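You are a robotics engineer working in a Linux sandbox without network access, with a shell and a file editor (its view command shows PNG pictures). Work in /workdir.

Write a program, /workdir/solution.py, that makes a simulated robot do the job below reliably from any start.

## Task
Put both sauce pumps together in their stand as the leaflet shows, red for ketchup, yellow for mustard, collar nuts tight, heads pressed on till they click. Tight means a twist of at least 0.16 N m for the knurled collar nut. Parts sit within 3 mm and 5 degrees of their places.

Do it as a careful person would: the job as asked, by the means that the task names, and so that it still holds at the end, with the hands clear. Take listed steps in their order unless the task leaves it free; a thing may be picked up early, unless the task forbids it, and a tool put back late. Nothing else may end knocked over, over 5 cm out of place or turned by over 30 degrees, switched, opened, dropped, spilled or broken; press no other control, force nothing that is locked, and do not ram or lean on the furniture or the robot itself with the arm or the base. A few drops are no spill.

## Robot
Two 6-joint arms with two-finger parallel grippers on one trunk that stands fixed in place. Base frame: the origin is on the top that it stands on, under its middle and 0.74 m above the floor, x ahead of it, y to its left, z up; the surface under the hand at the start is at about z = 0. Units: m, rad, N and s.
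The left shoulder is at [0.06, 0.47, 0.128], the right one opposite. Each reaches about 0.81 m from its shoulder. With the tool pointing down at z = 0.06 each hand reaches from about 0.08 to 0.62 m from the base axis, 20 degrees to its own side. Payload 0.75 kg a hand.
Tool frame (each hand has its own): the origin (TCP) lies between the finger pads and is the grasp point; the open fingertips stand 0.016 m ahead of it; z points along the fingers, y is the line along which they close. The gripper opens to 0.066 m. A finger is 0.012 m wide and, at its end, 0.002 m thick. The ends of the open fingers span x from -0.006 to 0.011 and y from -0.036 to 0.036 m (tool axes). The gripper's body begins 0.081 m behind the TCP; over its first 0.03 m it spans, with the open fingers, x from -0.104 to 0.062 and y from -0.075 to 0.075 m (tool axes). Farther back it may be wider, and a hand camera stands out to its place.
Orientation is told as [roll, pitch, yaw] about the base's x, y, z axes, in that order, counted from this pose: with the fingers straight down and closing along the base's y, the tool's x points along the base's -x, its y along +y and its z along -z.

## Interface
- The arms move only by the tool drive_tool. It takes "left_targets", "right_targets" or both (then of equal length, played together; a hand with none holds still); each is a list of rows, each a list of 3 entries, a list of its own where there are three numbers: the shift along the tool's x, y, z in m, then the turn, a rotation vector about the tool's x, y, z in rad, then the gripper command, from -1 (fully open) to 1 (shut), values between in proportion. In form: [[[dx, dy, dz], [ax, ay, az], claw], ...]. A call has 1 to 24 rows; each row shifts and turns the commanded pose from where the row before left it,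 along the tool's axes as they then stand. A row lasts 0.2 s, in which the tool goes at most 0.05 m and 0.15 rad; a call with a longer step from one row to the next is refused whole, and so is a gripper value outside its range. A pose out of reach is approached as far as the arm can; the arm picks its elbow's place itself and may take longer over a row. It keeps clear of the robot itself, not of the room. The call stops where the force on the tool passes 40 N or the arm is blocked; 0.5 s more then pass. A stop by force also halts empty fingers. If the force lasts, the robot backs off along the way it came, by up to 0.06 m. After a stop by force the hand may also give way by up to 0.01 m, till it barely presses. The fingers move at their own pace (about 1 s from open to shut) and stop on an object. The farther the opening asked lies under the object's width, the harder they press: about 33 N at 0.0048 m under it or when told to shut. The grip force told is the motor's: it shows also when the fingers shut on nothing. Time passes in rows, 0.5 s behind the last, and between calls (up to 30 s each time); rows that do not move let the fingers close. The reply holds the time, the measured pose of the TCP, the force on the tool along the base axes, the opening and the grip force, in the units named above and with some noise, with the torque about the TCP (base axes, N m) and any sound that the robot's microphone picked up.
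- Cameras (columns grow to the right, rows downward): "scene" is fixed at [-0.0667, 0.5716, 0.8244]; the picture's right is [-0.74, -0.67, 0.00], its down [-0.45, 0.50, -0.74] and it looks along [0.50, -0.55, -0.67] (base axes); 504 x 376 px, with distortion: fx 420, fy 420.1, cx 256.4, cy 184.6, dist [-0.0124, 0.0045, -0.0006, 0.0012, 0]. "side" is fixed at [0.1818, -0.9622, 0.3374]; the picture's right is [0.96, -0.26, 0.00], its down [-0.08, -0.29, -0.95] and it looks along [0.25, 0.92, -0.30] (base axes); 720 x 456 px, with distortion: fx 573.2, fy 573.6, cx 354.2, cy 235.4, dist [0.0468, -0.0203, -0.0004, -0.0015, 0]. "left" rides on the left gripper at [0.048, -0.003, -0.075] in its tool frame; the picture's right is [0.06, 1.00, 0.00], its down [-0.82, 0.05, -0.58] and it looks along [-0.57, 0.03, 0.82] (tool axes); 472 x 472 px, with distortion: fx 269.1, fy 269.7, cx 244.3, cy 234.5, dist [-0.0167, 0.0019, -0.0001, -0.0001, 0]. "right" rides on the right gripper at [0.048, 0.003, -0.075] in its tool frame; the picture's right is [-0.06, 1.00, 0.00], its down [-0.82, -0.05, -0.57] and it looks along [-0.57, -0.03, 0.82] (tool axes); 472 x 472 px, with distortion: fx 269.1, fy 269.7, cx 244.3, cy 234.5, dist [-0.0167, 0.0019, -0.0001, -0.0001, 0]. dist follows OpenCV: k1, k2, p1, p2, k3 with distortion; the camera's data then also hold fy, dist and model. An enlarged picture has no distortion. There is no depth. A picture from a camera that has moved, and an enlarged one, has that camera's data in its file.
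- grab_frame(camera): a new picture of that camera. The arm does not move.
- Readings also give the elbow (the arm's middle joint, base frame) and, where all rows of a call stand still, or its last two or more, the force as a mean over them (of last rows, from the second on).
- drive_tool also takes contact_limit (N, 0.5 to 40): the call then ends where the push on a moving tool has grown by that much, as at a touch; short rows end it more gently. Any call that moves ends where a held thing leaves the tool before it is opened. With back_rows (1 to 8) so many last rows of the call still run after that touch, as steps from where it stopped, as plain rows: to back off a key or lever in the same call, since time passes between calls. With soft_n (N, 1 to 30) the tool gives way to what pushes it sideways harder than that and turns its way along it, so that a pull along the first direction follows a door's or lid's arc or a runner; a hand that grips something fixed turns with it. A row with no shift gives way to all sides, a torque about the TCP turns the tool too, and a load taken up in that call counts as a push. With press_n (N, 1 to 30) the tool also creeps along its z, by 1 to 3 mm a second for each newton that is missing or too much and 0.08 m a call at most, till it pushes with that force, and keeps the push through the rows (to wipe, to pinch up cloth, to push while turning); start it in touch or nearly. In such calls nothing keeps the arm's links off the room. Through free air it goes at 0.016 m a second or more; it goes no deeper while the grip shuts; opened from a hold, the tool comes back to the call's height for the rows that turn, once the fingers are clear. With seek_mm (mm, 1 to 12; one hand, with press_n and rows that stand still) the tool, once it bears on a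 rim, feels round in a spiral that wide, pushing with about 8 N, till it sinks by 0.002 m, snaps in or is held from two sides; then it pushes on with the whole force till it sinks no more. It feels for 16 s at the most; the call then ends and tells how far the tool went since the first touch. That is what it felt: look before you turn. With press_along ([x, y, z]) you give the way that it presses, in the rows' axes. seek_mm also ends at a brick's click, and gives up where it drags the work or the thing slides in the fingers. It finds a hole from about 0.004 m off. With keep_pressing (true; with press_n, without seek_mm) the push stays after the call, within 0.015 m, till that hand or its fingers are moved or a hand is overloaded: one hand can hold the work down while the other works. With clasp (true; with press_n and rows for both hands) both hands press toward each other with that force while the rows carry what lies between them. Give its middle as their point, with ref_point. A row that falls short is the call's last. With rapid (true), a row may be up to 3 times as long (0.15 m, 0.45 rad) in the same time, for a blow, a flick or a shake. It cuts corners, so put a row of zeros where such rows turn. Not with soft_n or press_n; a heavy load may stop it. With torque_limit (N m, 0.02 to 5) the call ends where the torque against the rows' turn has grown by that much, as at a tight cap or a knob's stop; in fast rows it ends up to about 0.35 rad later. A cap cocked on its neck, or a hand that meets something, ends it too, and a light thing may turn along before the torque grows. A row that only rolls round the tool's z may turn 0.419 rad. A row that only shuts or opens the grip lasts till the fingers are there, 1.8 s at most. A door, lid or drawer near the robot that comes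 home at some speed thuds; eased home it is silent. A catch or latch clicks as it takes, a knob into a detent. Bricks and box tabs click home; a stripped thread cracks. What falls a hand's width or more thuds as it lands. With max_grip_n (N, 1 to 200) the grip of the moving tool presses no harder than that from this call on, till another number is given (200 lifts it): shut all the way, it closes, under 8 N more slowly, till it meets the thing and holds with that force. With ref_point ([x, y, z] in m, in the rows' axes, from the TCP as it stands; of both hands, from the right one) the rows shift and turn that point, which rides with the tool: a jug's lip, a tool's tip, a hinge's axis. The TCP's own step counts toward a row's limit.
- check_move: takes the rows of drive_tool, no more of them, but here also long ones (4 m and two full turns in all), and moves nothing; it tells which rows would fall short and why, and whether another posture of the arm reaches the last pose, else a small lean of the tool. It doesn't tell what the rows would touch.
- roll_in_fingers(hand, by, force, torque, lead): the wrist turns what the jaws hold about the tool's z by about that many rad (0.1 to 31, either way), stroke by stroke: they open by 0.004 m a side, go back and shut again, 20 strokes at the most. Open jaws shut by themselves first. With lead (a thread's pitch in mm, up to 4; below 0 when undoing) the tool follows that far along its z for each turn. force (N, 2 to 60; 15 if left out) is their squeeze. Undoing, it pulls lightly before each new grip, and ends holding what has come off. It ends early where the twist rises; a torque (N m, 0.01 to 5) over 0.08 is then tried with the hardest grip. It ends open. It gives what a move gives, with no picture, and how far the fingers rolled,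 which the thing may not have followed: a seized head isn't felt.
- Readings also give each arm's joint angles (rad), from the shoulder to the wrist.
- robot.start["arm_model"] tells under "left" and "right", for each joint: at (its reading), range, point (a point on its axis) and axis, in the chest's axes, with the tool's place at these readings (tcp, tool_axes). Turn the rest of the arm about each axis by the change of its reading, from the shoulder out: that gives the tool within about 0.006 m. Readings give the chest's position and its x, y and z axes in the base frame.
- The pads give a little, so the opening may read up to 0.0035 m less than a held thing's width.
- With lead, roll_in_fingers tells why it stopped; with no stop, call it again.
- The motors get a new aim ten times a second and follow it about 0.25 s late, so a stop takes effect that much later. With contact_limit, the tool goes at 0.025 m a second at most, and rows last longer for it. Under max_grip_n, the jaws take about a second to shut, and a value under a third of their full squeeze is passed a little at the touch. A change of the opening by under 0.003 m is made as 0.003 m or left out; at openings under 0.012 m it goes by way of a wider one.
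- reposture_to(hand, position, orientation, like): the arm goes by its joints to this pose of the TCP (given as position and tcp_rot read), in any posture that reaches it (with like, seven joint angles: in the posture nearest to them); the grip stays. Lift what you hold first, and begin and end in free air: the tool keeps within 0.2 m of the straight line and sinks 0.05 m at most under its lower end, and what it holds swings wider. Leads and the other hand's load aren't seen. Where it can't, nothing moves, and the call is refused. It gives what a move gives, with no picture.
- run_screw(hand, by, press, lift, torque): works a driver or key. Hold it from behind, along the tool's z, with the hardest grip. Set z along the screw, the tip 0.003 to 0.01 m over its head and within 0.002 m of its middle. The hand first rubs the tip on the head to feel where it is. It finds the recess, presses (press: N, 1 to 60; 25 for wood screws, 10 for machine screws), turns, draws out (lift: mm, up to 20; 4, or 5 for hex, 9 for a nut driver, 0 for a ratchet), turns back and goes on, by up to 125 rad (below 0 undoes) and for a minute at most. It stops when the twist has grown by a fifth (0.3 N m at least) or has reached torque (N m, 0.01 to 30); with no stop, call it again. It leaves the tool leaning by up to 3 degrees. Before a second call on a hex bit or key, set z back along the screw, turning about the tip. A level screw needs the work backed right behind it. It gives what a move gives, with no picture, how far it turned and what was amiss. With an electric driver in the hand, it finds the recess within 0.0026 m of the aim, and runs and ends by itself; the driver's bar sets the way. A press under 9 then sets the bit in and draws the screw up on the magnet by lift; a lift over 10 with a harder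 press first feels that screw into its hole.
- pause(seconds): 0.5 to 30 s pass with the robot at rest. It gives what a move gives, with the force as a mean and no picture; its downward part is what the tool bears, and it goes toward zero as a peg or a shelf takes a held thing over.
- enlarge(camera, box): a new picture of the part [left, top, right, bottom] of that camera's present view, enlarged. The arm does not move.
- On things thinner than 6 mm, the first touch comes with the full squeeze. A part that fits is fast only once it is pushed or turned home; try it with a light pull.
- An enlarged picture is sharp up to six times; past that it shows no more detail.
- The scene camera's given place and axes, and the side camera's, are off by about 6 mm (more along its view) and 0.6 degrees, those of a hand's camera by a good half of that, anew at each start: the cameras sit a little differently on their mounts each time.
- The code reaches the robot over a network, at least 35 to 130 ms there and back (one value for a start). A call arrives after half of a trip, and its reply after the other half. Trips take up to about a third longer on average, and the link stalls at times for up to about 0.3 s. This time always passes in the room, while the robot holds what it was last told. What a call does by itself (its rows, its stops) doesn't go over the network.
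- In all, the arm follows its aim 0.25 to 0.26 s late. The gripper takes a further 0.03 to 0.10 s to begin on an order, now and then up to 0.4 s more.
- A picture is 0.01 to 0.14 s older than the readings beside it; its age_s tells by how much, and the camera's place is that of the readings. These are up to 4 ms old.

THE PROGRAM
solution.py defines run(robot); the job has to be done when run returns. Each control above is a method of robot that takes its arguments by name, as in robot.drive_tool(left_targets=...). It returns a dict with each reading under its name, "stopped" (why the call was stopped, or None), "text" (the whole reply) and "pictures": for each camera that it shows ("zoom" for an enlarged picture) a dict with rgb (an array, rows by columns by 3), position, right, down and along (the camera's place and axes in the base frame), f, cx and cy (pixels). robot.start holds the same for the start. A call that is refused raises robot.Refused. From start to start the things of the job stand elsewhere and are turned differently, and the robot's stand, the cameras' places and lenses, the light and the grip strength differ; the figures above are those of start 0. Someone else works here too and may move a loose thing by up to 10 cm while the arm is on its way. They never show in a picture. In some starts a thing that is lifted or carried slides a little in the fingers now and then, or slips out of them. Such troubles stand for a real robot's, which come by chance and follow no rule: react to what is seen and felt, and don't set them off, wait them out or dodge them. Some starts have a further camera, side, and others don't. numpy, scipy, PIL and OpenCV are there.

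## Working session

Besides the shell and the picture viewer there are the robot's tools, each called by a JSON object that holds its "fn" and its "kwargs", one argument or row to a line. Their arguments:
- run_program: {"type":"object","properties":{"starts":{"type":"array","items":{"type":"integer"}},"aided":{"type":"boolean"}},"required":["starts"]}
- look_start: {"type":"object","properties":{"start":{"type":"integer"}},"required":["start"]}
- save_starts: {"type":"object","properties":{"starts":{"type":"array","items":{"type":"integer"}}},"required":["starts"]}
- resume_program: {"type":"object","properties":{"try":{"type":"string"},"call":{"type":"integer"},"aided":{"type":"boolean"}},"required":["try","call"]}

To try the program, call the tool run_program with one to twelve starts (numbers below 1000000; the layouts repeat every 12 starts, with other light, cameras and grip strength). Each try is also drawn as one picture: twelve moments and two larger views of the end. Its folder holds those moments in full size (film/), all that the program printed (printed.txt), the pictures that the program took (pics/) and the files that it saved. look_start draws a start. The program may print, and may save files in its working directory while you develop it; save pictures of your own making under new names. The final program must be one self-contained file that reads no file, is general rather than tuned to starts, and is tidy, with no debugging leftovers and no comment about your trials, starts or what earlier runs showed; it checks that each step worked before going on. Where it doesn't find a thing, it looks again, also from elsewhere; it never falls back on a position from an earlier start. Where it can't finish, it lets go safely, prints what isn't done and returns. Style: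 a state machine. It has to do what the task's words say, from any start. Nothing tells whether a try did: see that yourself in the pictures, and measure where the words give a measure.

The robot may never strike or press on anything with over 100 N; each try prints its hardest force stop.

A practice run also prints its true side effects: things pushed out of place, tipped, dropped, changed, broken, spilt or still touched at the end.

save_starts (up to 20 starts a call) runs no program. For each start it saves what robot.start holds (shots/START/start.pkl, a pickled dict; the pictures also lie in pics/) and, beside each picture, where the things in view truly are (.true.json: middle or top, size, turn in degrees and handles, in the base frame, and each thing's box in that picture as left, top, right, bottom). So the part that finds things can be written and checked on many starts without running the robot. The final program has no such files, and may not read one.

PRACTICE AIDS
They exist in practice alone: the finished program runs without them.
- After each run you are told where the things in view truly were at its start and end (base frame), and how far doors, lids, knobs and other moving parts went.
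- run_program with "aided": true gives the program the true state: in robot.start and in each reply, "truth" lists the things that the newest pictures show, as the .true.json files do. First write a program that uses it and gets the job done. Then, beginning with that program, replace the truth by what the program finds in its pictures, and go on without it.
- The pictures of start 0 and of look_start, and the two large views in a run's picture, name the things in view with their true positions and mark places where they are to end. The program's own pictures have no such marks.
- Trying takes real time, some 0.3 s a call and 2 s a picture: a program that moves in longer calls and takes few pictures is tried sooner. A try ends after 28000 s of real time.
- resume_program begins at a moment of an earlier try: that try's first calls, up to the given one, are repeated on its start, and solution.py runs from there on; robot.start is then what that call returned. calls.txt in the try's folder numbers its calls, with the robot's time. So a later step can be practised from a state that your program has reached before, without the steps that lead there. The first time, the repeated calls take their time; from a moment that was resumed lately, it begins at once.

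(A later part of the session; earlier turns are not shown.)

```bash
cd /workdir && ls && ls dev src runs && cat build.sh && cat src/*.py
```

```text
__pycache__
build.sh
dev
mont.py
pics
runs
shots
solution.py
src
start0
v
dev:
K.pkl
T.pkl
T2.pkl
a1.py
a2.py
e1.py
e2.py
e3.py
e4.py
meas1.py
meas2.py
meas3.py
meas4.py
meas5.py
meas6.py
mont.py
vis0.py
xlib.py

runs:
002_start0
003_start0
004_start0
005_start0
006_start0
007_start0

src:
00_head.py
10_geometry.py
20_kinematics.py
#!/bin/bash
cd /workdir
python3 - "$@" <<'PY'
import sys,glob
parts=[open(f).read().strip('\n') for f in sorted(glob.glob('src/*.py'))+sys.argv[1:]]
open('solution.py','w').write('\n\n\n'.join(parts)+'\n')
PY
python3 -m py_compile solution.py
"""Twin sauce pump: puts both pumps together in their stand, in the leaflet's order.

The hand cameras find each part by fitting a model of its edges.  A Kalman filter joins these
fits into one map of the parts and learns on the way how far each arm truly lies from its
readings.  A state machine (class Job) picks, carries, sets in and checks one part after another.
Lengths are in m and angles in rad unless a name says otherwise.
"""
import itertools
import math

import cv2
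import numpy as np
from scipy.spatial.transform import Rotation

MM = 0.001
DEG = math.pi / 180
X, Y, Z = np.eye(3)


class Trouble(Exception):
    """A step did not work; the text tells what was found."""
# ---------------------------------------------------------------- rigid motions (4 x 4 matrices)

def norm(v):
    return float(np.linalg.norm(v))


def unit(v):
    return np.asarray(v, float) / max(norm(v), 1e-12)


def wrap(angle, period=2 * math.pi):
    return (angle + period / 2) % period - period / 2


def skew(v):
    return np.array([[0, -v[2], v[1]], [v[2], 0, -v[0]], [-v[1], v[0], 0]])


def rot(vector):
    return cv2.Rodrigues(np.asarray(vector, float))[0]


def rotvec(matrix):
    return Rotation.from_matrix(matrix[:3, :3]).as_rotvec()


def pose(point=(0, 0, 0), axes=np.eye(3)):
    out = np.eye(4)
    out[:3, :3], out[:3, 3] = axes, point
    return out


def flat(x=0.0, y=0.0, z=0.0, yaw=0.0):
    return pose((x, y, z), rot(Z * yaw))


def inv(frame):
    return pose(-frame[:3, :3].T @ frame[:3, 3], frame[:3, :3].T)


def apply(frame, points):
    return np.asarray(points) @ frame[:3, :3].T + frame[:3, 3]


def nudge(frame, step):
    """The frame shifted by step[:3] and turned about its own origin by step[3:], in outer axes."""
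    return pose(frame[:3, 3] + step[:3], rot(step[3:]) @ frame[:3, :3])


def between(start, end):
    """The step that nudges start onto end."""
    return np.r_[end[:3, 3] - start[:3, 3], rotvec(end[:3, :3] @ start[:3, :3].T)]


def shifted(frame, shift):
    return pose(frame[:3, 3] + shift, frame[:3, :3])


def lever(offset):
    """Turns a step of a frame into the step of a point fixed to it at this offset."""
    out = np.eye(6)
    out[:3, 3:] = -skew(offset)
    return out


def both(axes):
    return np.kron(np.eye(2), axes[:3, :3])


def spread(*sigmas):
    return np.diag(np.square(sigmas))


def heading(vector):
    return math.atan2(vector[1], vector[0])


def lean(frame):
    """How far the frame's z is from straight up."""
    return math.acos(min(1.0, frame[2, 2]))


DOWN = np.diag([-1.0, 1.0, -1.0])


def tool_axes(azimuth, tilt=0.0):
    """Fingers down, leaning by tilt toward azimuth; the camera looks that way too."""
    return rot(Z * azimuth) @ rot(-Y * tilt) @ DOWN
# ---------------------------------------------------------------- one arm's joints

class Chain:
    """Six joints: waist, shoulder, elbow and a wrist whose three axes meet in one point."""

    def __init__(self, model, chest):
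        self.used = [i for i, axis in enumerate(model["axis"]) if any(axis)]
        self.limits = np.array(model["range"])[self.used]
        self.axes = np.array([unit(model["axis"][i]) for i in self.used])
        self.points = np.array(model["point"])[self.used] + chest
        self.tool = pose(np.add(model["tcp"], chest), Rotation.from_matrix(np.transpose(model["tool_axes"])).as_matrix())
        axes, self.points, self.tool = self.links(-np.array(model["at"])[self.used])
        self.axes = np.round(axes)
        self.signs = self.axes.sum(1)
        self.shoulder, elbow, self.wrist = self.points[[1, 2, 4]]
        self.upper, self.fore = elbow - self.shoulder, self.wrist - elbow
        self.span = norm(self.upper) + norm(self.fore)

    def links(self, joints):
        """Every joint's axis and place, and the tool's pose."""
        frame, axes, points = np.eye(4), [], []
        for axis, point, angle in zip(self.axes, self.points, joints):
            axes.append(frame[:3, :3] @ axis)
            points.append(apply(frame, point))
            turn = rot(axis * angle)
            frame = frame @ pose(point - turn @ point, turn)
        return np.array(axes), np.array(points), frame @ self.tool

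    def forward(self, joints):
        return self.links(joints)[2]

    def inverse(self, goal):
        """Joints for a tool pose with the elbow up and the wrist unflipped; None if out of reach."""
        motion = goal @ inv(self.tool)
        to_wrist = apply(motion, self.wrist) - self.shoulder
        a, b, c = norm(self.upper), norm(self.fore), norm(to_wrist)
        if not abs(a - b) + 0.05 < c < a + b - 0.002:
            return None
        waist = heading(to_wrist)
        rise = math.atan2(to_wrist[2], math.hypot(*to_wrist[:2]))
        upper = rise + math.acos((a * a + c * c - b * b) / (2 * a * c))
        fore = rise - math.acos((b * b + c * c - a * a) / (2 * b * c))
        shoulder = math.atan2(self.upper[2], self.upper[0]) - upper
        elbow = math.atan2(self.fore[2], self.fore[0]) - fore - shoulder
        hand = (rot(Z * waist) @ rot(Y * (shoulder + elbow))).T @ motion[:3, :3]
        along = int(np.argmax(abs(self.axes[3])))
        angles = Rotation.from_matrix(hand).as_euler("XYX" if along == 0 else "ZYZ")
        return np.r_[waist, shoulder, elbow, angles] * self.signs

    def room(self, joints):
        """How far the joints are from their nearest end."""
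        return float(np.minimum(joints - self.limits[:, 0], self.limits[:, 1] - joints).min())
```

```bash
cd /workdir && cat dev/vis0.py && cat dev/xlib.py
```

```text
import sys; sys.path.insert(0,'dev')
from xlib import *
import cv2, json, glob
from PIL import Image
from scipy.optimize import least_squares
np.set_printoptions(precision=1,suppress=True,linewidth=200)
def T_(R,p):
    T=np.eye(4); T[:3,:3]=R; T[:3,3]=p; return T
def inv(T): return T_(T[:3,:3].T,-T[:3,:3].T@T[:3,3])
def ap(T,P): return P@T[:3,:3].T+T[:3,3]
def flat(x,y,z,yaw): return T_(rv([0,0,yaw]),[x,y,z])
class Shape:
    def __init__(s): s.P=[];s.D=[];s.tubes=[];s.boxes=[];s.cyls=[];s.balls=[]
    def line(s,a,b,n):
        a,b=np.array(a,float),np.array(b,float); t=(np.arange(n)[:,None]+.5)/n
        s.P.append(a+t*(b-a)); s.D.append(np.tile((b-a)/np.linalg.norm(b-a),(n,1)))
    def rect(s,x0,x1,y0,y1,z,n,m=None,r=0):
        m=m or n
        for y in(y0,y1): s.line((x0+r,y,z),(x1-r,y,z),n)
        for x in(x0,x1): s.line((x,y0+r,z),(x,y1-r,z),m)
    def ring(s,r,z,n,c=(0,0)):
        a=np.arange(n)*2*np.pi/n; s.P.append(np.c_[c[0]+r*np.cos(a),c[1]+r*np.sin(a),np.full(n,z)]); s.D.append(np.c_[-np.sin(a),np.cos(a),0*a])
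    def tube(s,a,b,r,n): s.tubes.append((np.array(a,float),np.array(b,float),r,n))
    def pts(s,eye):
        P=list(s.P);D=list(s.D)
        for a,b,r,n in s.tubes:
            d=(b-a)/np.linalg.norm(b-a); e=eye-a; e=e-d*(e@d); L=np.linalg.norm(e); e/=L; c=min(r/L,.999); w=np.cross(d,e)
            for sg in(-1,1):
                P.append(a+(np.arange(n)[:,None]+.5)/n*(b-a)+r*(c*e+sg*np.sqrt(1-c*c)*w)); D.append(np.tile(d,(n,1)))
        for c,r,n in s.balls:
            e=eye-c; L=np.linalg.norm(e); e/=L; u=np.cross(e,[.3,.5,.1]); u/=np.linalg.norm(u); v=np.cross(e,u); a=np.arange(n)[:,None]*2*np.pi/n
            P.append(c+e*r*r/L+r*np.sqrt(1-r*r/L/L)*(np.cos(a)*u+np.sin(a)*v)); D.append(-np.sin(a)*u+np.cos(a)*v)
        return np.concatenate(P),np.concatenate(D)
    def hides(s,P,eye,m=.0004):
        d=eye-P; d=np.where(abs(d)<1e-9,1e-9,d); out=np.zeros(len(P),bool)
        for lo,hi in s.boxes:
            a=(np.array(lo)+m-P)/d; b=(np.array(hi)-m-P)/d
            out|=np.maximum(np.minimum(a,b).max(1),0)<np.minimum(np.maximum(a,b).min(1),1)
        for cx,cy,r,z0,z1 in s.cyls:
            q=P[:,:2]-(cx,cy); A=(d[:,:2]**2).sum(1); B=(q*d[:,:2]).sum(1); C=(q*q).sum(1)-(r-m)**2; disc=B*B-A*C; sq=np.sqrt(np.maximum(disc,0))
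            a=(z0+m-P[:,2])/d[:,2]; b=(z1-m-P[:,2])/d[:,2]
            out|=(disc>0)&(np.maximum(np.maximum((-B-sq)/A,np.minimum(a,b)),0)<np.minimum(np.minimum((-B+sq)/A,np.maximum(a,b)),1))
        return out
DIM=dict(s_zp=.006,s_pitch=.057,s_out=.043,s_in=.0395,s_yb=.010,s_lw=.0375,s_l0=-.0615,s_l1=-.040,s_h=.041,s_x=.112,s_y=.0655,s_w0=.012,s_w1=.036,s_ww=.0375,
 j_o=.0375,j_i=.0345,j_h=.08,j_r=.005,j_b=.0375,
 l_o=.04,l_z0=.007,l_z1=.011,l_r=.0185,l_ri=.0155,l_h=.027,l_rt=.018,
 n_rt=.0205,n_ri=.007,n_h=.026,n_r=.023,
 h_r=.016,h_h=.024,h_sr=.004,h_sz=.018,h_sl=.048,
 b_r=.014,b_rf=.017,b_f0=.090,b_f1=.093,b_h=.104,b_rt=.014,b_ri=.011,b_rc=.012,
 p_r=.006,p_rt=.005,p_z=.076,p_h=.088,p_rh=.0105,p_zh=.015,p_top=.004,
 r_y=.023,r_x0=-.088,r_x1=.092,r_xb=.052,r_zp=.005,r_zb=.02,ball=.007,r_yb=.023)
def shapes(d):
    globals().update(d); S={}
    s=S['stand']=Shape(); s.rect(-s_x,s_x,-s_y,s_y,s_zp,36,20); s.boxes.append(((-s_x,-s_y,0),(s_x,s_y,s_zp)))
    for c in(-s_pitch,s_pitch):
        s.rect(c-s_out,c+s_out,s_yb-s_out,s_yb+s_out,s_h,14); s.rect(c-s_in,c+s_in,s_yb-s_in,s_yb+s_in,s_h,14)
        s.rect(c-s_lw,c+s_lw,s_l0,s_l1,s_zp,16,6)
        y=s_yb-s_out
        for z in(s_w0,s_w1): s.line((c-s_ww,y,z),(c+s_ww,y,z),12)
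        for x in(-s_ww,s_ww): s.line((c+x,y,s_w0),(c+x,y,s_w1),5)
        for a in(-1,1):
            for b in(-1,1): s.line((c+a*s_out,s_yb+b*s_out,s_zp),(c+a*s_out,s_yb+b*s_out,s_h),5)
            u,v=sorted((a*s_in,a*s_out))
            s.boxes+= [((c+u,s_yb-s_out,0),(c+v,s_yb+s_out,s_h)),((c-s_out,s_yb+u,0),(c+s_out,s_yb+v,s_h))]
    s=S['jar']=Shape(); s.rect(-j_o,j_o,-j_o,j_o,j_h-.0005,16,r=.006); s.rect(-j_i,j_i,-j_i,j_i,j_h-.0005,16,r=.006); s.rect(-j_b,j_b,-j_b,j_b,0.0005,12,r=.006)
    k=j_o-j_r
    for a in(-k,k):
        for b in(-k,k): s.tube((a,b,.004),(a,b,.076),j_r,12)
    s.boxes+=[((-j_o,-k,0),(j_o,k,j_h)),((-k,-j_o,0),(k,j_o,j_h))]
    s=S['lid']=Shape(); s.rect(-l_o,l_o,-l_o,l_o,l_z1,20); s.ring(l_rt,l_h,30); s.ring(l_ri,l_h,30); s.tube((0,0,l_z1+.003),(0,0,l_h-.002),l_r,5)
    s.boxes.append(((-l_o,-l_o,l_z0),(l_o,l_o,l_z1))); s.cyls.append((0,0,l_r,l_z1,l_h))
    s=S['nut']=Shape(); s.ring(n_rt,n_h,48); s.ring(n_ri,n_h,32); s.tube((0,0,.003),(0,0,.02),n_r,6); s.cyls.append((0,0,n_r,0,n_h))
    s=S['head']=Shape(); s.ring(h_r-.0005,h_h-.001,36); s.ring(h_r,0,36); s.tube((0,0,.002),(0,0,.022),h_r,8); s.tube((0,-.018,h_sz),(0,-h_sl,h_sz),h_sr,16); s.cyls.append((0,0,h_r,0,h_h))
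    s=S['barrel']=Shape(); s.tube((0,0,.02),(0,0,b_f0),b_r,20); s.ring(b_rf,b_f1,30); s.ring(b_rf,b_f0,30); s.ring(b_rt,b_h,30); s.ring(b_ri,b_h-.001,30); s.ring(b_rc,b_h,30); s.tube((0,0,b_f1),(0,0,b_h),b_rt,4)
    s.cyls+=[(0,0,b_r,0,b_h-.001),(0,0,b_rf,b_f0,b_f1)]
    s=S['piston']=Shape(); s.tube((0,0,.02),(0,0,p_z),p_r,24); s.tube((0,0,p_z+.001),(0,0,p_h-.002),p_rt,5); s.ring(p_top,p_h,16); s.ring(p_r,p_z,16); s.ring(p_rh,p_zh,24); s.cyls+=[(0,0,p_r,0,p_z),(0,0,p_rt,0,p_h)]
    s=S['ball']=Shape(); s.balls.append((np.array([0,0,ball]),ball,24))
    s=S['rack']=Shape(); s.rect(r_x0,r_xb,-r_yb,r_yb,r_zb,30,10)
    for y in(-r_y,r_y): s.line((r_xb,y,r_zp),(r_x1,y,r_zp),8); s.line((r_x0,y,0),(r_x1,y,0),20)
    s.line((r_x1,-r_y,r_zp),(r_x1,r_y,r_zp),10)
    s.boxes+=[((r_x0,-r_yb,0),(r_xb,r_yb,r_zb)),((r_x0,-r_y,0),(r_x1,r_y,r_zp))]
    return S
class View:
    def __init__(s,d):
        s.rgb=d['rgb']; s.f=d['f']; s.fy=d.get('fy',d['f']); s.c=np.array([d['cx'],d['cy']]); s.dist=d.get('dist',np.zeros(5))
        R=np.array([d['right'],d['down'],d['along']]).T; s.T0=T_(Rot.from_matrix(R).as_matrix(),d['position']); s.T=s.T0.copy()
        L=cv2.GaussianBlur(np.log(s.rgb.astype(np.float32)+25),(0,0),.8)
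        s.gx=cv2.Sobel(L,cv2.CV_32F,1,0,scale=1/8); s.gy=cv2.Sobel(L,cv2.CV_32F,0,1,scale=1/8)
        s.dark=cv2.dilate(cv2.morphologyEx((s.rgb.max(2)<38).astype(np.uint8),cv2.MORPH_OPEN,np.ones((5,5))),np.ones((9,9)))
    def pr(s,P,T=None):
        c=ap(inv(s.T if T is None else T),P); x=c[:,:2]/np.maximum(c[:,2:],1e-3); r2=np.minimum((x*x).sum(1,keepdims=True),3); k1,k2,p1,p2,_=s.dist
        xd=x*(1+k1*r2+k2*r2*r2)+np.c_[2*p1*x[:,0]*x[:,1]+p2*(r2[:,0]+2*x[:,0]**2),p1*(r2[:,0]+2*x[:,1]**2)+2*p2*x[:,0]*x[:,1]]
        return xd*(s.f,s.fy)+s.c
    def prof(s,uv,n,off):
        m=(uv[:,None]+off[None,:,None]*n[:,None]).astype(np.float32)
        gx=cv2.remap(s.gx,m,None,cv2.INTER_LINEAR); gy=cv2.remap(s.gy,m,None,cv2.INTER_LINEAR)
        a=np.linalg.norm(gx*n[:,None,:1]+gy*n[:,None,1:],axis=2); b=np.linalg.norm(gx*n[:,None,1:]-gy*n[:,None,:1],axis=2)
        return np.maximum(a-b,0)
def allpts(v,things,S,T=None):
    eye=(v.T if T is None else T)[:3,3]; P=[];D=[];K=[]
    for i,(k,X) in enumerate(things):
        p,d=S[k].pts(ap(inv(X),eye)); P.append(ap(X,p)); D.append(d@X[:3,:3].T); K.append(np.full(len(p),i))
    return np.concatenate(P),np.concatenate(D),np.concatenate(K)
def visible(v,things,S,P,K):
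    uv=v.pr(P); H,W=v.rgb.shape[:2]; ok=(uv>3).all(1)&(uv[:,0]<W-4)&(uv[:,1]<H-4)&(ap(inv(v.T),P)[:,2]>.02)
    for k,X in things: ok&=~S[k].hides(ap(inv(X),P),ap(inv(X),v.T[:3,3]))
    i=np.where(ok)[0]; islid=np.array([k=='lid' or k=='nut' or k=='barrel' for k,X in things])[K[i]]
    ok[i]&=(v.dark[uv[i,1].astype(int),uv[i,0].astype(int)]==0)|islid
    return ok
def match(v,P,D,rad):
    uv=v.pr(P); t=v.pr(P+D*1e-4)-uv; t/=np.linalg.norm(t,axis=1,keepdims=True)+1e-12; n=np.c_[-t[:,1],t[:,0]]
    off=np.arange(-rad-1,rad+1.01,.5); g=v.prof(uv,n,off)
    pk=(g[:,1:-1]>=g[:,:-2])&(g[:,1:-1]>g[:,2:])&(g[:,1:-1]>.015)
    sc=pk*np.minimum(g[:,1:-1],.12)**.5*np.exp(-.5*(off[1:-1]/(rad*.6))**2); j=sc.argmax(1)+1; i=np.arange(len(P))
    a,b,c=g[i,j-1],g[i,j],g[i,j+1]; o=off[j]+.25*(a-c)/np.minimum(a-2*b+c,-1e-9)
    ok=sc.max(1)>0
    return uv+np.where(ok,o,0)[:,None]*n,n,ok*np.minimum(b/.05,1)
def coarse(v,P,D,rad):
    uv=v.pr(P); t=v.pr(P+D*1e-4)-uv; a=np.arctan2(t[:,1],t[:,0])+np.pi/2; k=np.round(a/np.pi*8).astype(int)%8
    if not hasattr(v,'E'):
        v.E=[]
        for i in range(8):
            c,s=np.cos(i*np.pi/8),np.sin(i*np.pi/8); e=np.linalg.norm(c*v.gx+s*v.gy,axis=2)-1.5*np.linalg.norm(s*v.gx-c*v.gy,axis=2)
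            v.E.append(np.pad(cv2.GaussianBlur(np.clip(e/.06,0,1).astype(np.float32),(0,0),2),200))
    sc=0
    for (x,y),i in zip(np.round(uv).astype(int)+200,k): sc=sc+v.E[i][y-rad:y+rad+1,x-rad:x+rad+1]
    y,x=np.unravel_index(np.argmax(sc),sc.shape); return uv,np.array([x-rad,y-rad]),sc.max()/len(uv)
def tw(T,e): return T_(rv(e[3:])@T[:3,:3],T[:3,3]+e[:3])
def fitcam(v,things,S,rad=30,sp=.01,sr=.05,rads=(10,7,5,3,2,2)):
    base=v.T.copy(); e=np.zeros(6); pw=np.r_[[1/sp]*3,[1/sr]*3]
    P,D,K=allpts(v,things,S); ok=visible(v,things,S,P,K)
    if ok.sum()<20: return None
    if rad:
        uv,sh,sc=coarse(v,P[ok],D[ok],rad)
        e=least_squares(lambda e:np.r_[(v.pr(P[ok],tw(base,e))-uv-sh).ravel()/30,e*pw],e).x; v.T=tw(base,e)
    for r in rads:
        P,D,K=allpts(v,things,S); ok=visible(v,things,S,P,K); P=P[ok]; q,n,w=match(v,P,D[ok],r)
        o=least_squares(lambda e:np.r_[((v.pr(P,tw(base,e))-q)*n).sum(1)*w/(r*.25),e*pw*.5],e,loss='cauchy',x_scale=1/pw); e=o.x; v.T=tw(base,e)
    d=((v.pr(P)-q)*n).sum(1); good=(w>.3)&(abs(d)<1)
    v.cov=np.linalg.inv(o.jac.T@o.jac)
    return len(P),good.mean(),np.sqrt(np.mean(d[good]**2))
def draw(v,things,S,k=2):
    im=cv2.resize(v.rgb,None,fx=k,fy=k,interpolation=cv2.INTER_CUBIC); P,D,K=allpts(v,things,S); ok=visible(v,things,S,P,K)
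    for u in v.pr(P[ok]): cv2.circle(im,tuple(np.round(((u+.5)*k-.5)*8).astype(int)),8,(0,255,255),-1,cv2.LINE_AA,3)
    return im
def scene0():
    r=np.radians; th=[('stand',flat(.375,-.144,0,r(-85))),('jar',flat(.378,.032,0,r(-84))),('jar',flat(.391,-.323,0,r(-77))),('lid',flat(.213,.03,0,r(-100))),('lid',flat(.191,-.341,0,r(-76))),
      ('nut',flat(.366,.139,0,0)),('nut',flat(.365,-.489,0,0)),('head',flat(.2,.165,0,r(-80))@flat(0,.0215,0,0)),
      ('barrel',flat(.508,.196,.005,0)),('barrel',flat(.502,-.486,.005,0)),('piston',flat(.516,.1,.005,0)),('piston',flat(.5,-.39,.005,0)),('ball',flat(.52,.056,.015,0)),('ball',flat(.498,-.346,.015,0)),
      ('rack',flat(.508,.196,0,r(-85))@flat(.066,0,0,0)),('rack',flat(.502,-.486,0,r(91))@flat(.066,0,0,0))]
    return th
def views(run):
    log=pickle.load(open(f'runs/{run}/log.pkl','rb')); out=[]
    for i,(n,k,r) in enumerate(log):
        if n in('grab_frame','enlarge') and k['camera'] in('left','right'):
            v=View(list(r['pictures'].values())[0]); v.hand=k['camera']; v.state=r['state']; v.i=i; v.zoom=n=='enlarge'; out.append(v)
    return log,out
import numpy as np, pickle, time
from scipy.spatial.transform import Rotation as Rot
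R0=np.diag([-1.,1,-1])
def rv(v): return Rot.from_rotvec(v).as_matrix()
def vr(R): return Rot.from_matrix(R).as_rotvec()
def rpy(a): return Rot.from_euler('xyz',a).as_matrix()@R0
def toolR(az,tilt=0,spin=0):
    return rv([0,0,az])@rv([0,-tilt,0])@R0@rv([0,0,spin])
class X:
    def __init__(s,robot):
        s.r=robot; s.last=robot.start; s.log=[]; s.grip={'left':-1,'right':-1}
        s.log.append(('start',{},robot.start))
    def call(s,name,**k):
        r=getattr(s.r,name)(**k)
        if 'left_position' in r: s.last=r
        s.log.append((name,k,r)); return r
    def pose(s,h): return np.array(s.last[h+'_position']), rpy(s.last[h+'_tcp_rot'])
    def rows(s,h,p0,Ra,p,R,step=0.04,ang=0.12):
        w=vr(Ra.T@R); n=max(1,int(np.ceil(max(np.linalg.norm(p-p0)/step,np.linalg.norm(w)/ang))))
        out=[]
        for i in range(n):
            Ri=Ra@rv(w*i/n); out.append([(Ri.T@(p-p0)/n).tolist(),(w/n).tolist(),s.grip[h]])
        return out
    def goto(s,h,p,R=None,step=0.04,**k):
        p0,Ra=s.pose(h); rows=s.rows(h,p0,Ra,np.array(p,float),Ra if R is None else R,step)
        for i in range(0,len(rows),24): r=s.call('drive_tool',**{h+'_targets':rows[i:i+24]},**k)
        return r
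    def rel(s,h,d,w=(0,0,0),n=1,hold=0,**k):
        p0,Ra=s.pose(h)
        return s.call('drive_tool',**{h+'_targets':[[(Ra.T@np.array(d,float)/n).tolist(),(Ra.T@np.array(w,float)/n).tolist(),s.grip[h]]]*n+[[[0,0,0],[0,0,0],s.grip[h]]]*hold},**k)
    def shot(s,h):
        r=s.call('grab_frame',camera=h); r['state']={k:v for k,v in s.last.items() if k not in('pictures','state')}; return r['pictures'][h]
    def zoom(s,h,box):
        r=s.call('enlarge',camera=h,box=[int(b) for b in box]); r['state']={k:v for k,v in s.last.items() if k not in('pictures','state')}; return r['pictures']['zoom']
    def save(s): pickle.dump(s.log,open('log.pkl','wb'))
    def say(s,h,tag=''):
        L=s.last; print(tag,L['t'],L[h+'_position'],L[h+'_tcp_rot'],L[h+'_force'],L[h+'_joint angles'],L['stopped'])
```

View /workdir/start0/pics/000_scene.png

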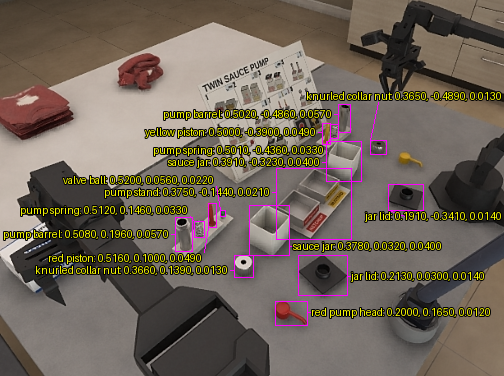

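```bash
cd /workdir && ls v | head -80; ls runs/005_start0 runs/005_start0/pics | head -80; cat mont.py
```

```text
a.png
b.png
scenes.png
runs/005_start0:
calls.txt
film
film.png
log.pkl
pics
printed.txt
solution.py

runs/005_start0/pics:
000_left.json
000_left.png
000_right.json
000_right.png
000_scene.json
000_scene.png
000_side.json
000_side.png
005_right.json
005_right.png
006_zoom.json
006_zoom.png
010_right.json
010_right.png
011_zoom.json
011_zoom.png
017_right.json
017_right.png
018_zoom.json
018_zoom.png
021_right.json
021_right.png
022_zoom.json
022_zoom.png
026_right.json
026_right.png
027_zoom.json
027_zoom.png
032_right.json
032_right.png
033_zoom.json
033_zoom.png
037_right.json
037_right.png
038_zoom.json
038_zoom.png
041_right.json
041_right.png
042_zoom.json
042_zoom.png
046_right.json
046_right.png
047_zoom.json
047_zoom.png
050_right.json
050_right.png
051_zoom.json
051_zoom.png
055_right.json
055_right.png
056_zoom.json
056_zoom.png
062_right.json
062_right.png
063_zoom.json
063_zoom.png
066_right.json
066_right.png
067_zoom.json
067_zoom.png
073_right.json
073_right.png
074_zoom.json
074_zoom.png
077_right.json
077_right.png
078_zoom.json
078_zoom.png
084_right.json
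084_right.png
import sys
from PIL import Image, ImageDraw
def mont(files,out,cols=3,scale=1.0,label=True):
    ims=[Image.open(f).convert('RGB') if isinstance(f,str) else Image.fromarray(f) for f in files]
    ims=[i.resize((int(i.width*scale),int(i.height*scale)),Image.LANCZOS) for i in ims]
    W=max(i.width for i in ims);H=max(i.height for i in ims)
    rows=(len(ims)+cols-1)//cols
    o=Image.new('RGB',(W*min(cols,len(ims)),H*rows))
    for k,i in enumerate(ims):
        if label and isinstance(files[k],str): ImageDraw.Draw(i).text((3,3),files[k].split('/')[-1],fill=(0,255,255))
        o.paste(i,((k%cols)*W,(k//cols)*H))
    o.save(out)
if __name__=='__main__':
    mont(sys.argv[4:],sys.argv[1],int(sys.argv[2]),float(sys.argv[3]))
```

```bash
cd /workdir && ls runs/005_start0/pics/*zoom.png | wc -l && python3 mont.py v/a.png 5 0.62 $(ls runs/005_start0/pics/*zoom.png | head -20)
```

```text
21
```

View /workdir/v/a.png

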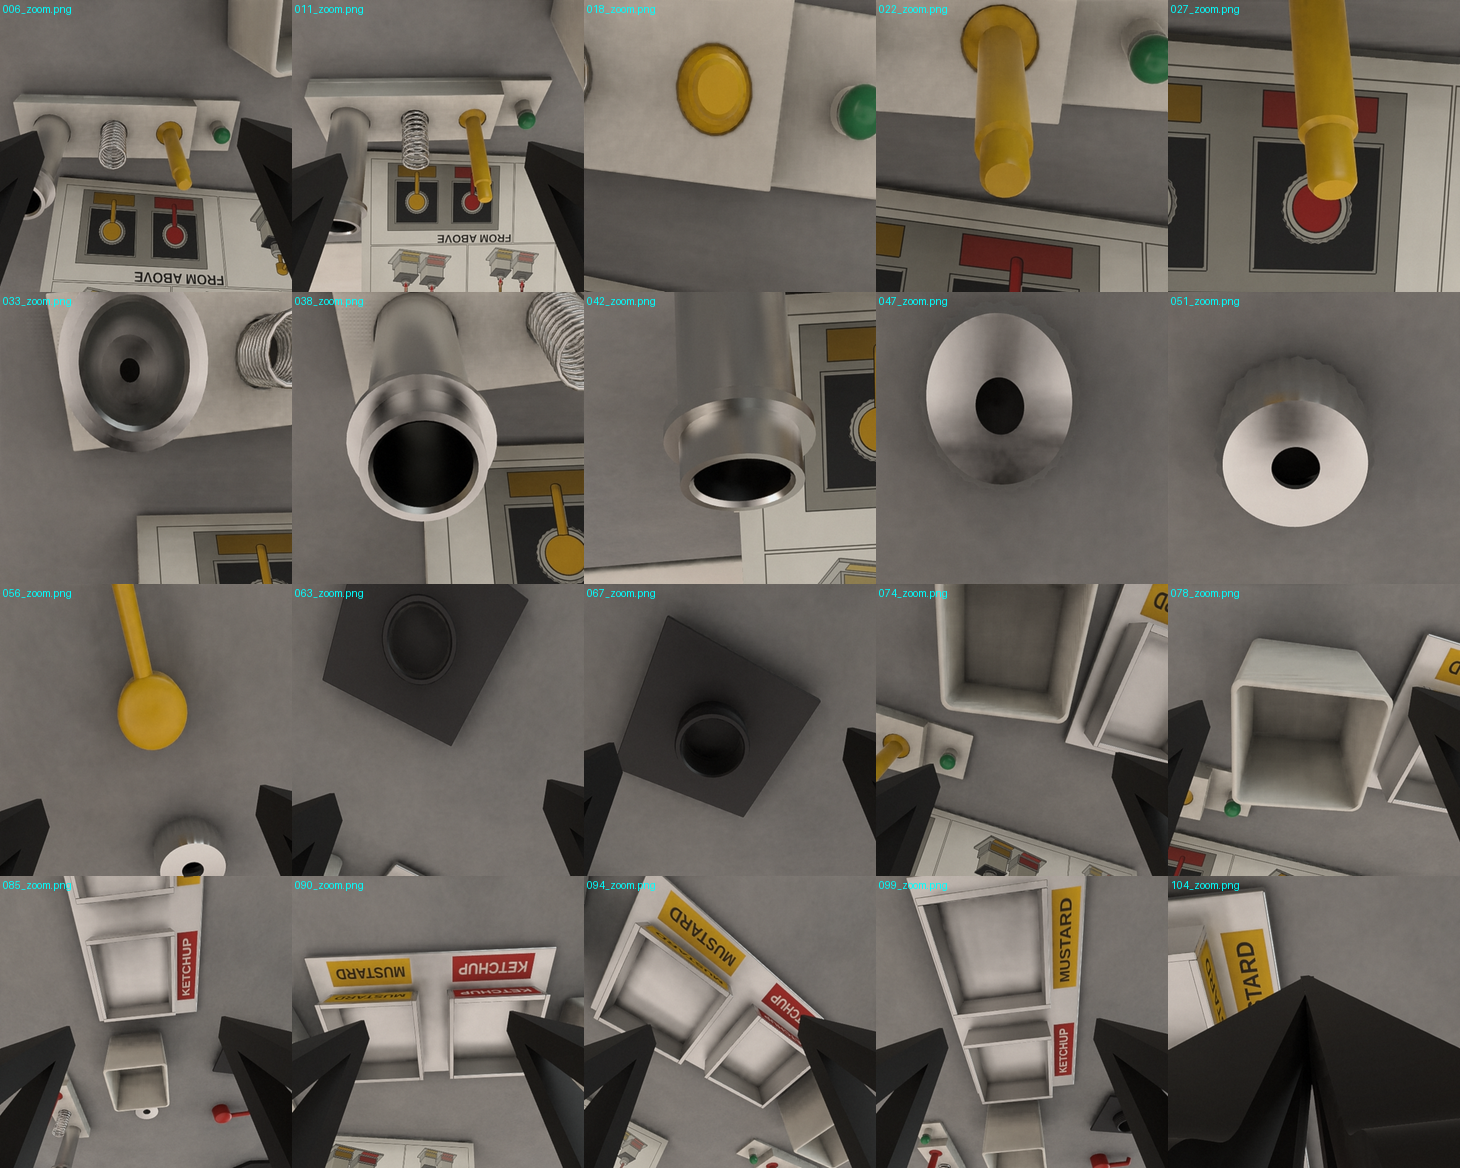

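```bash
cd /workdir && python3 mont.py v/a.png 4 0.75 $(for i in 0 1 2 3 4 5 6 7 8 9 10 11; do echo shots/$i/pics/000_scene.png; done)
```

```text
(no output)
```

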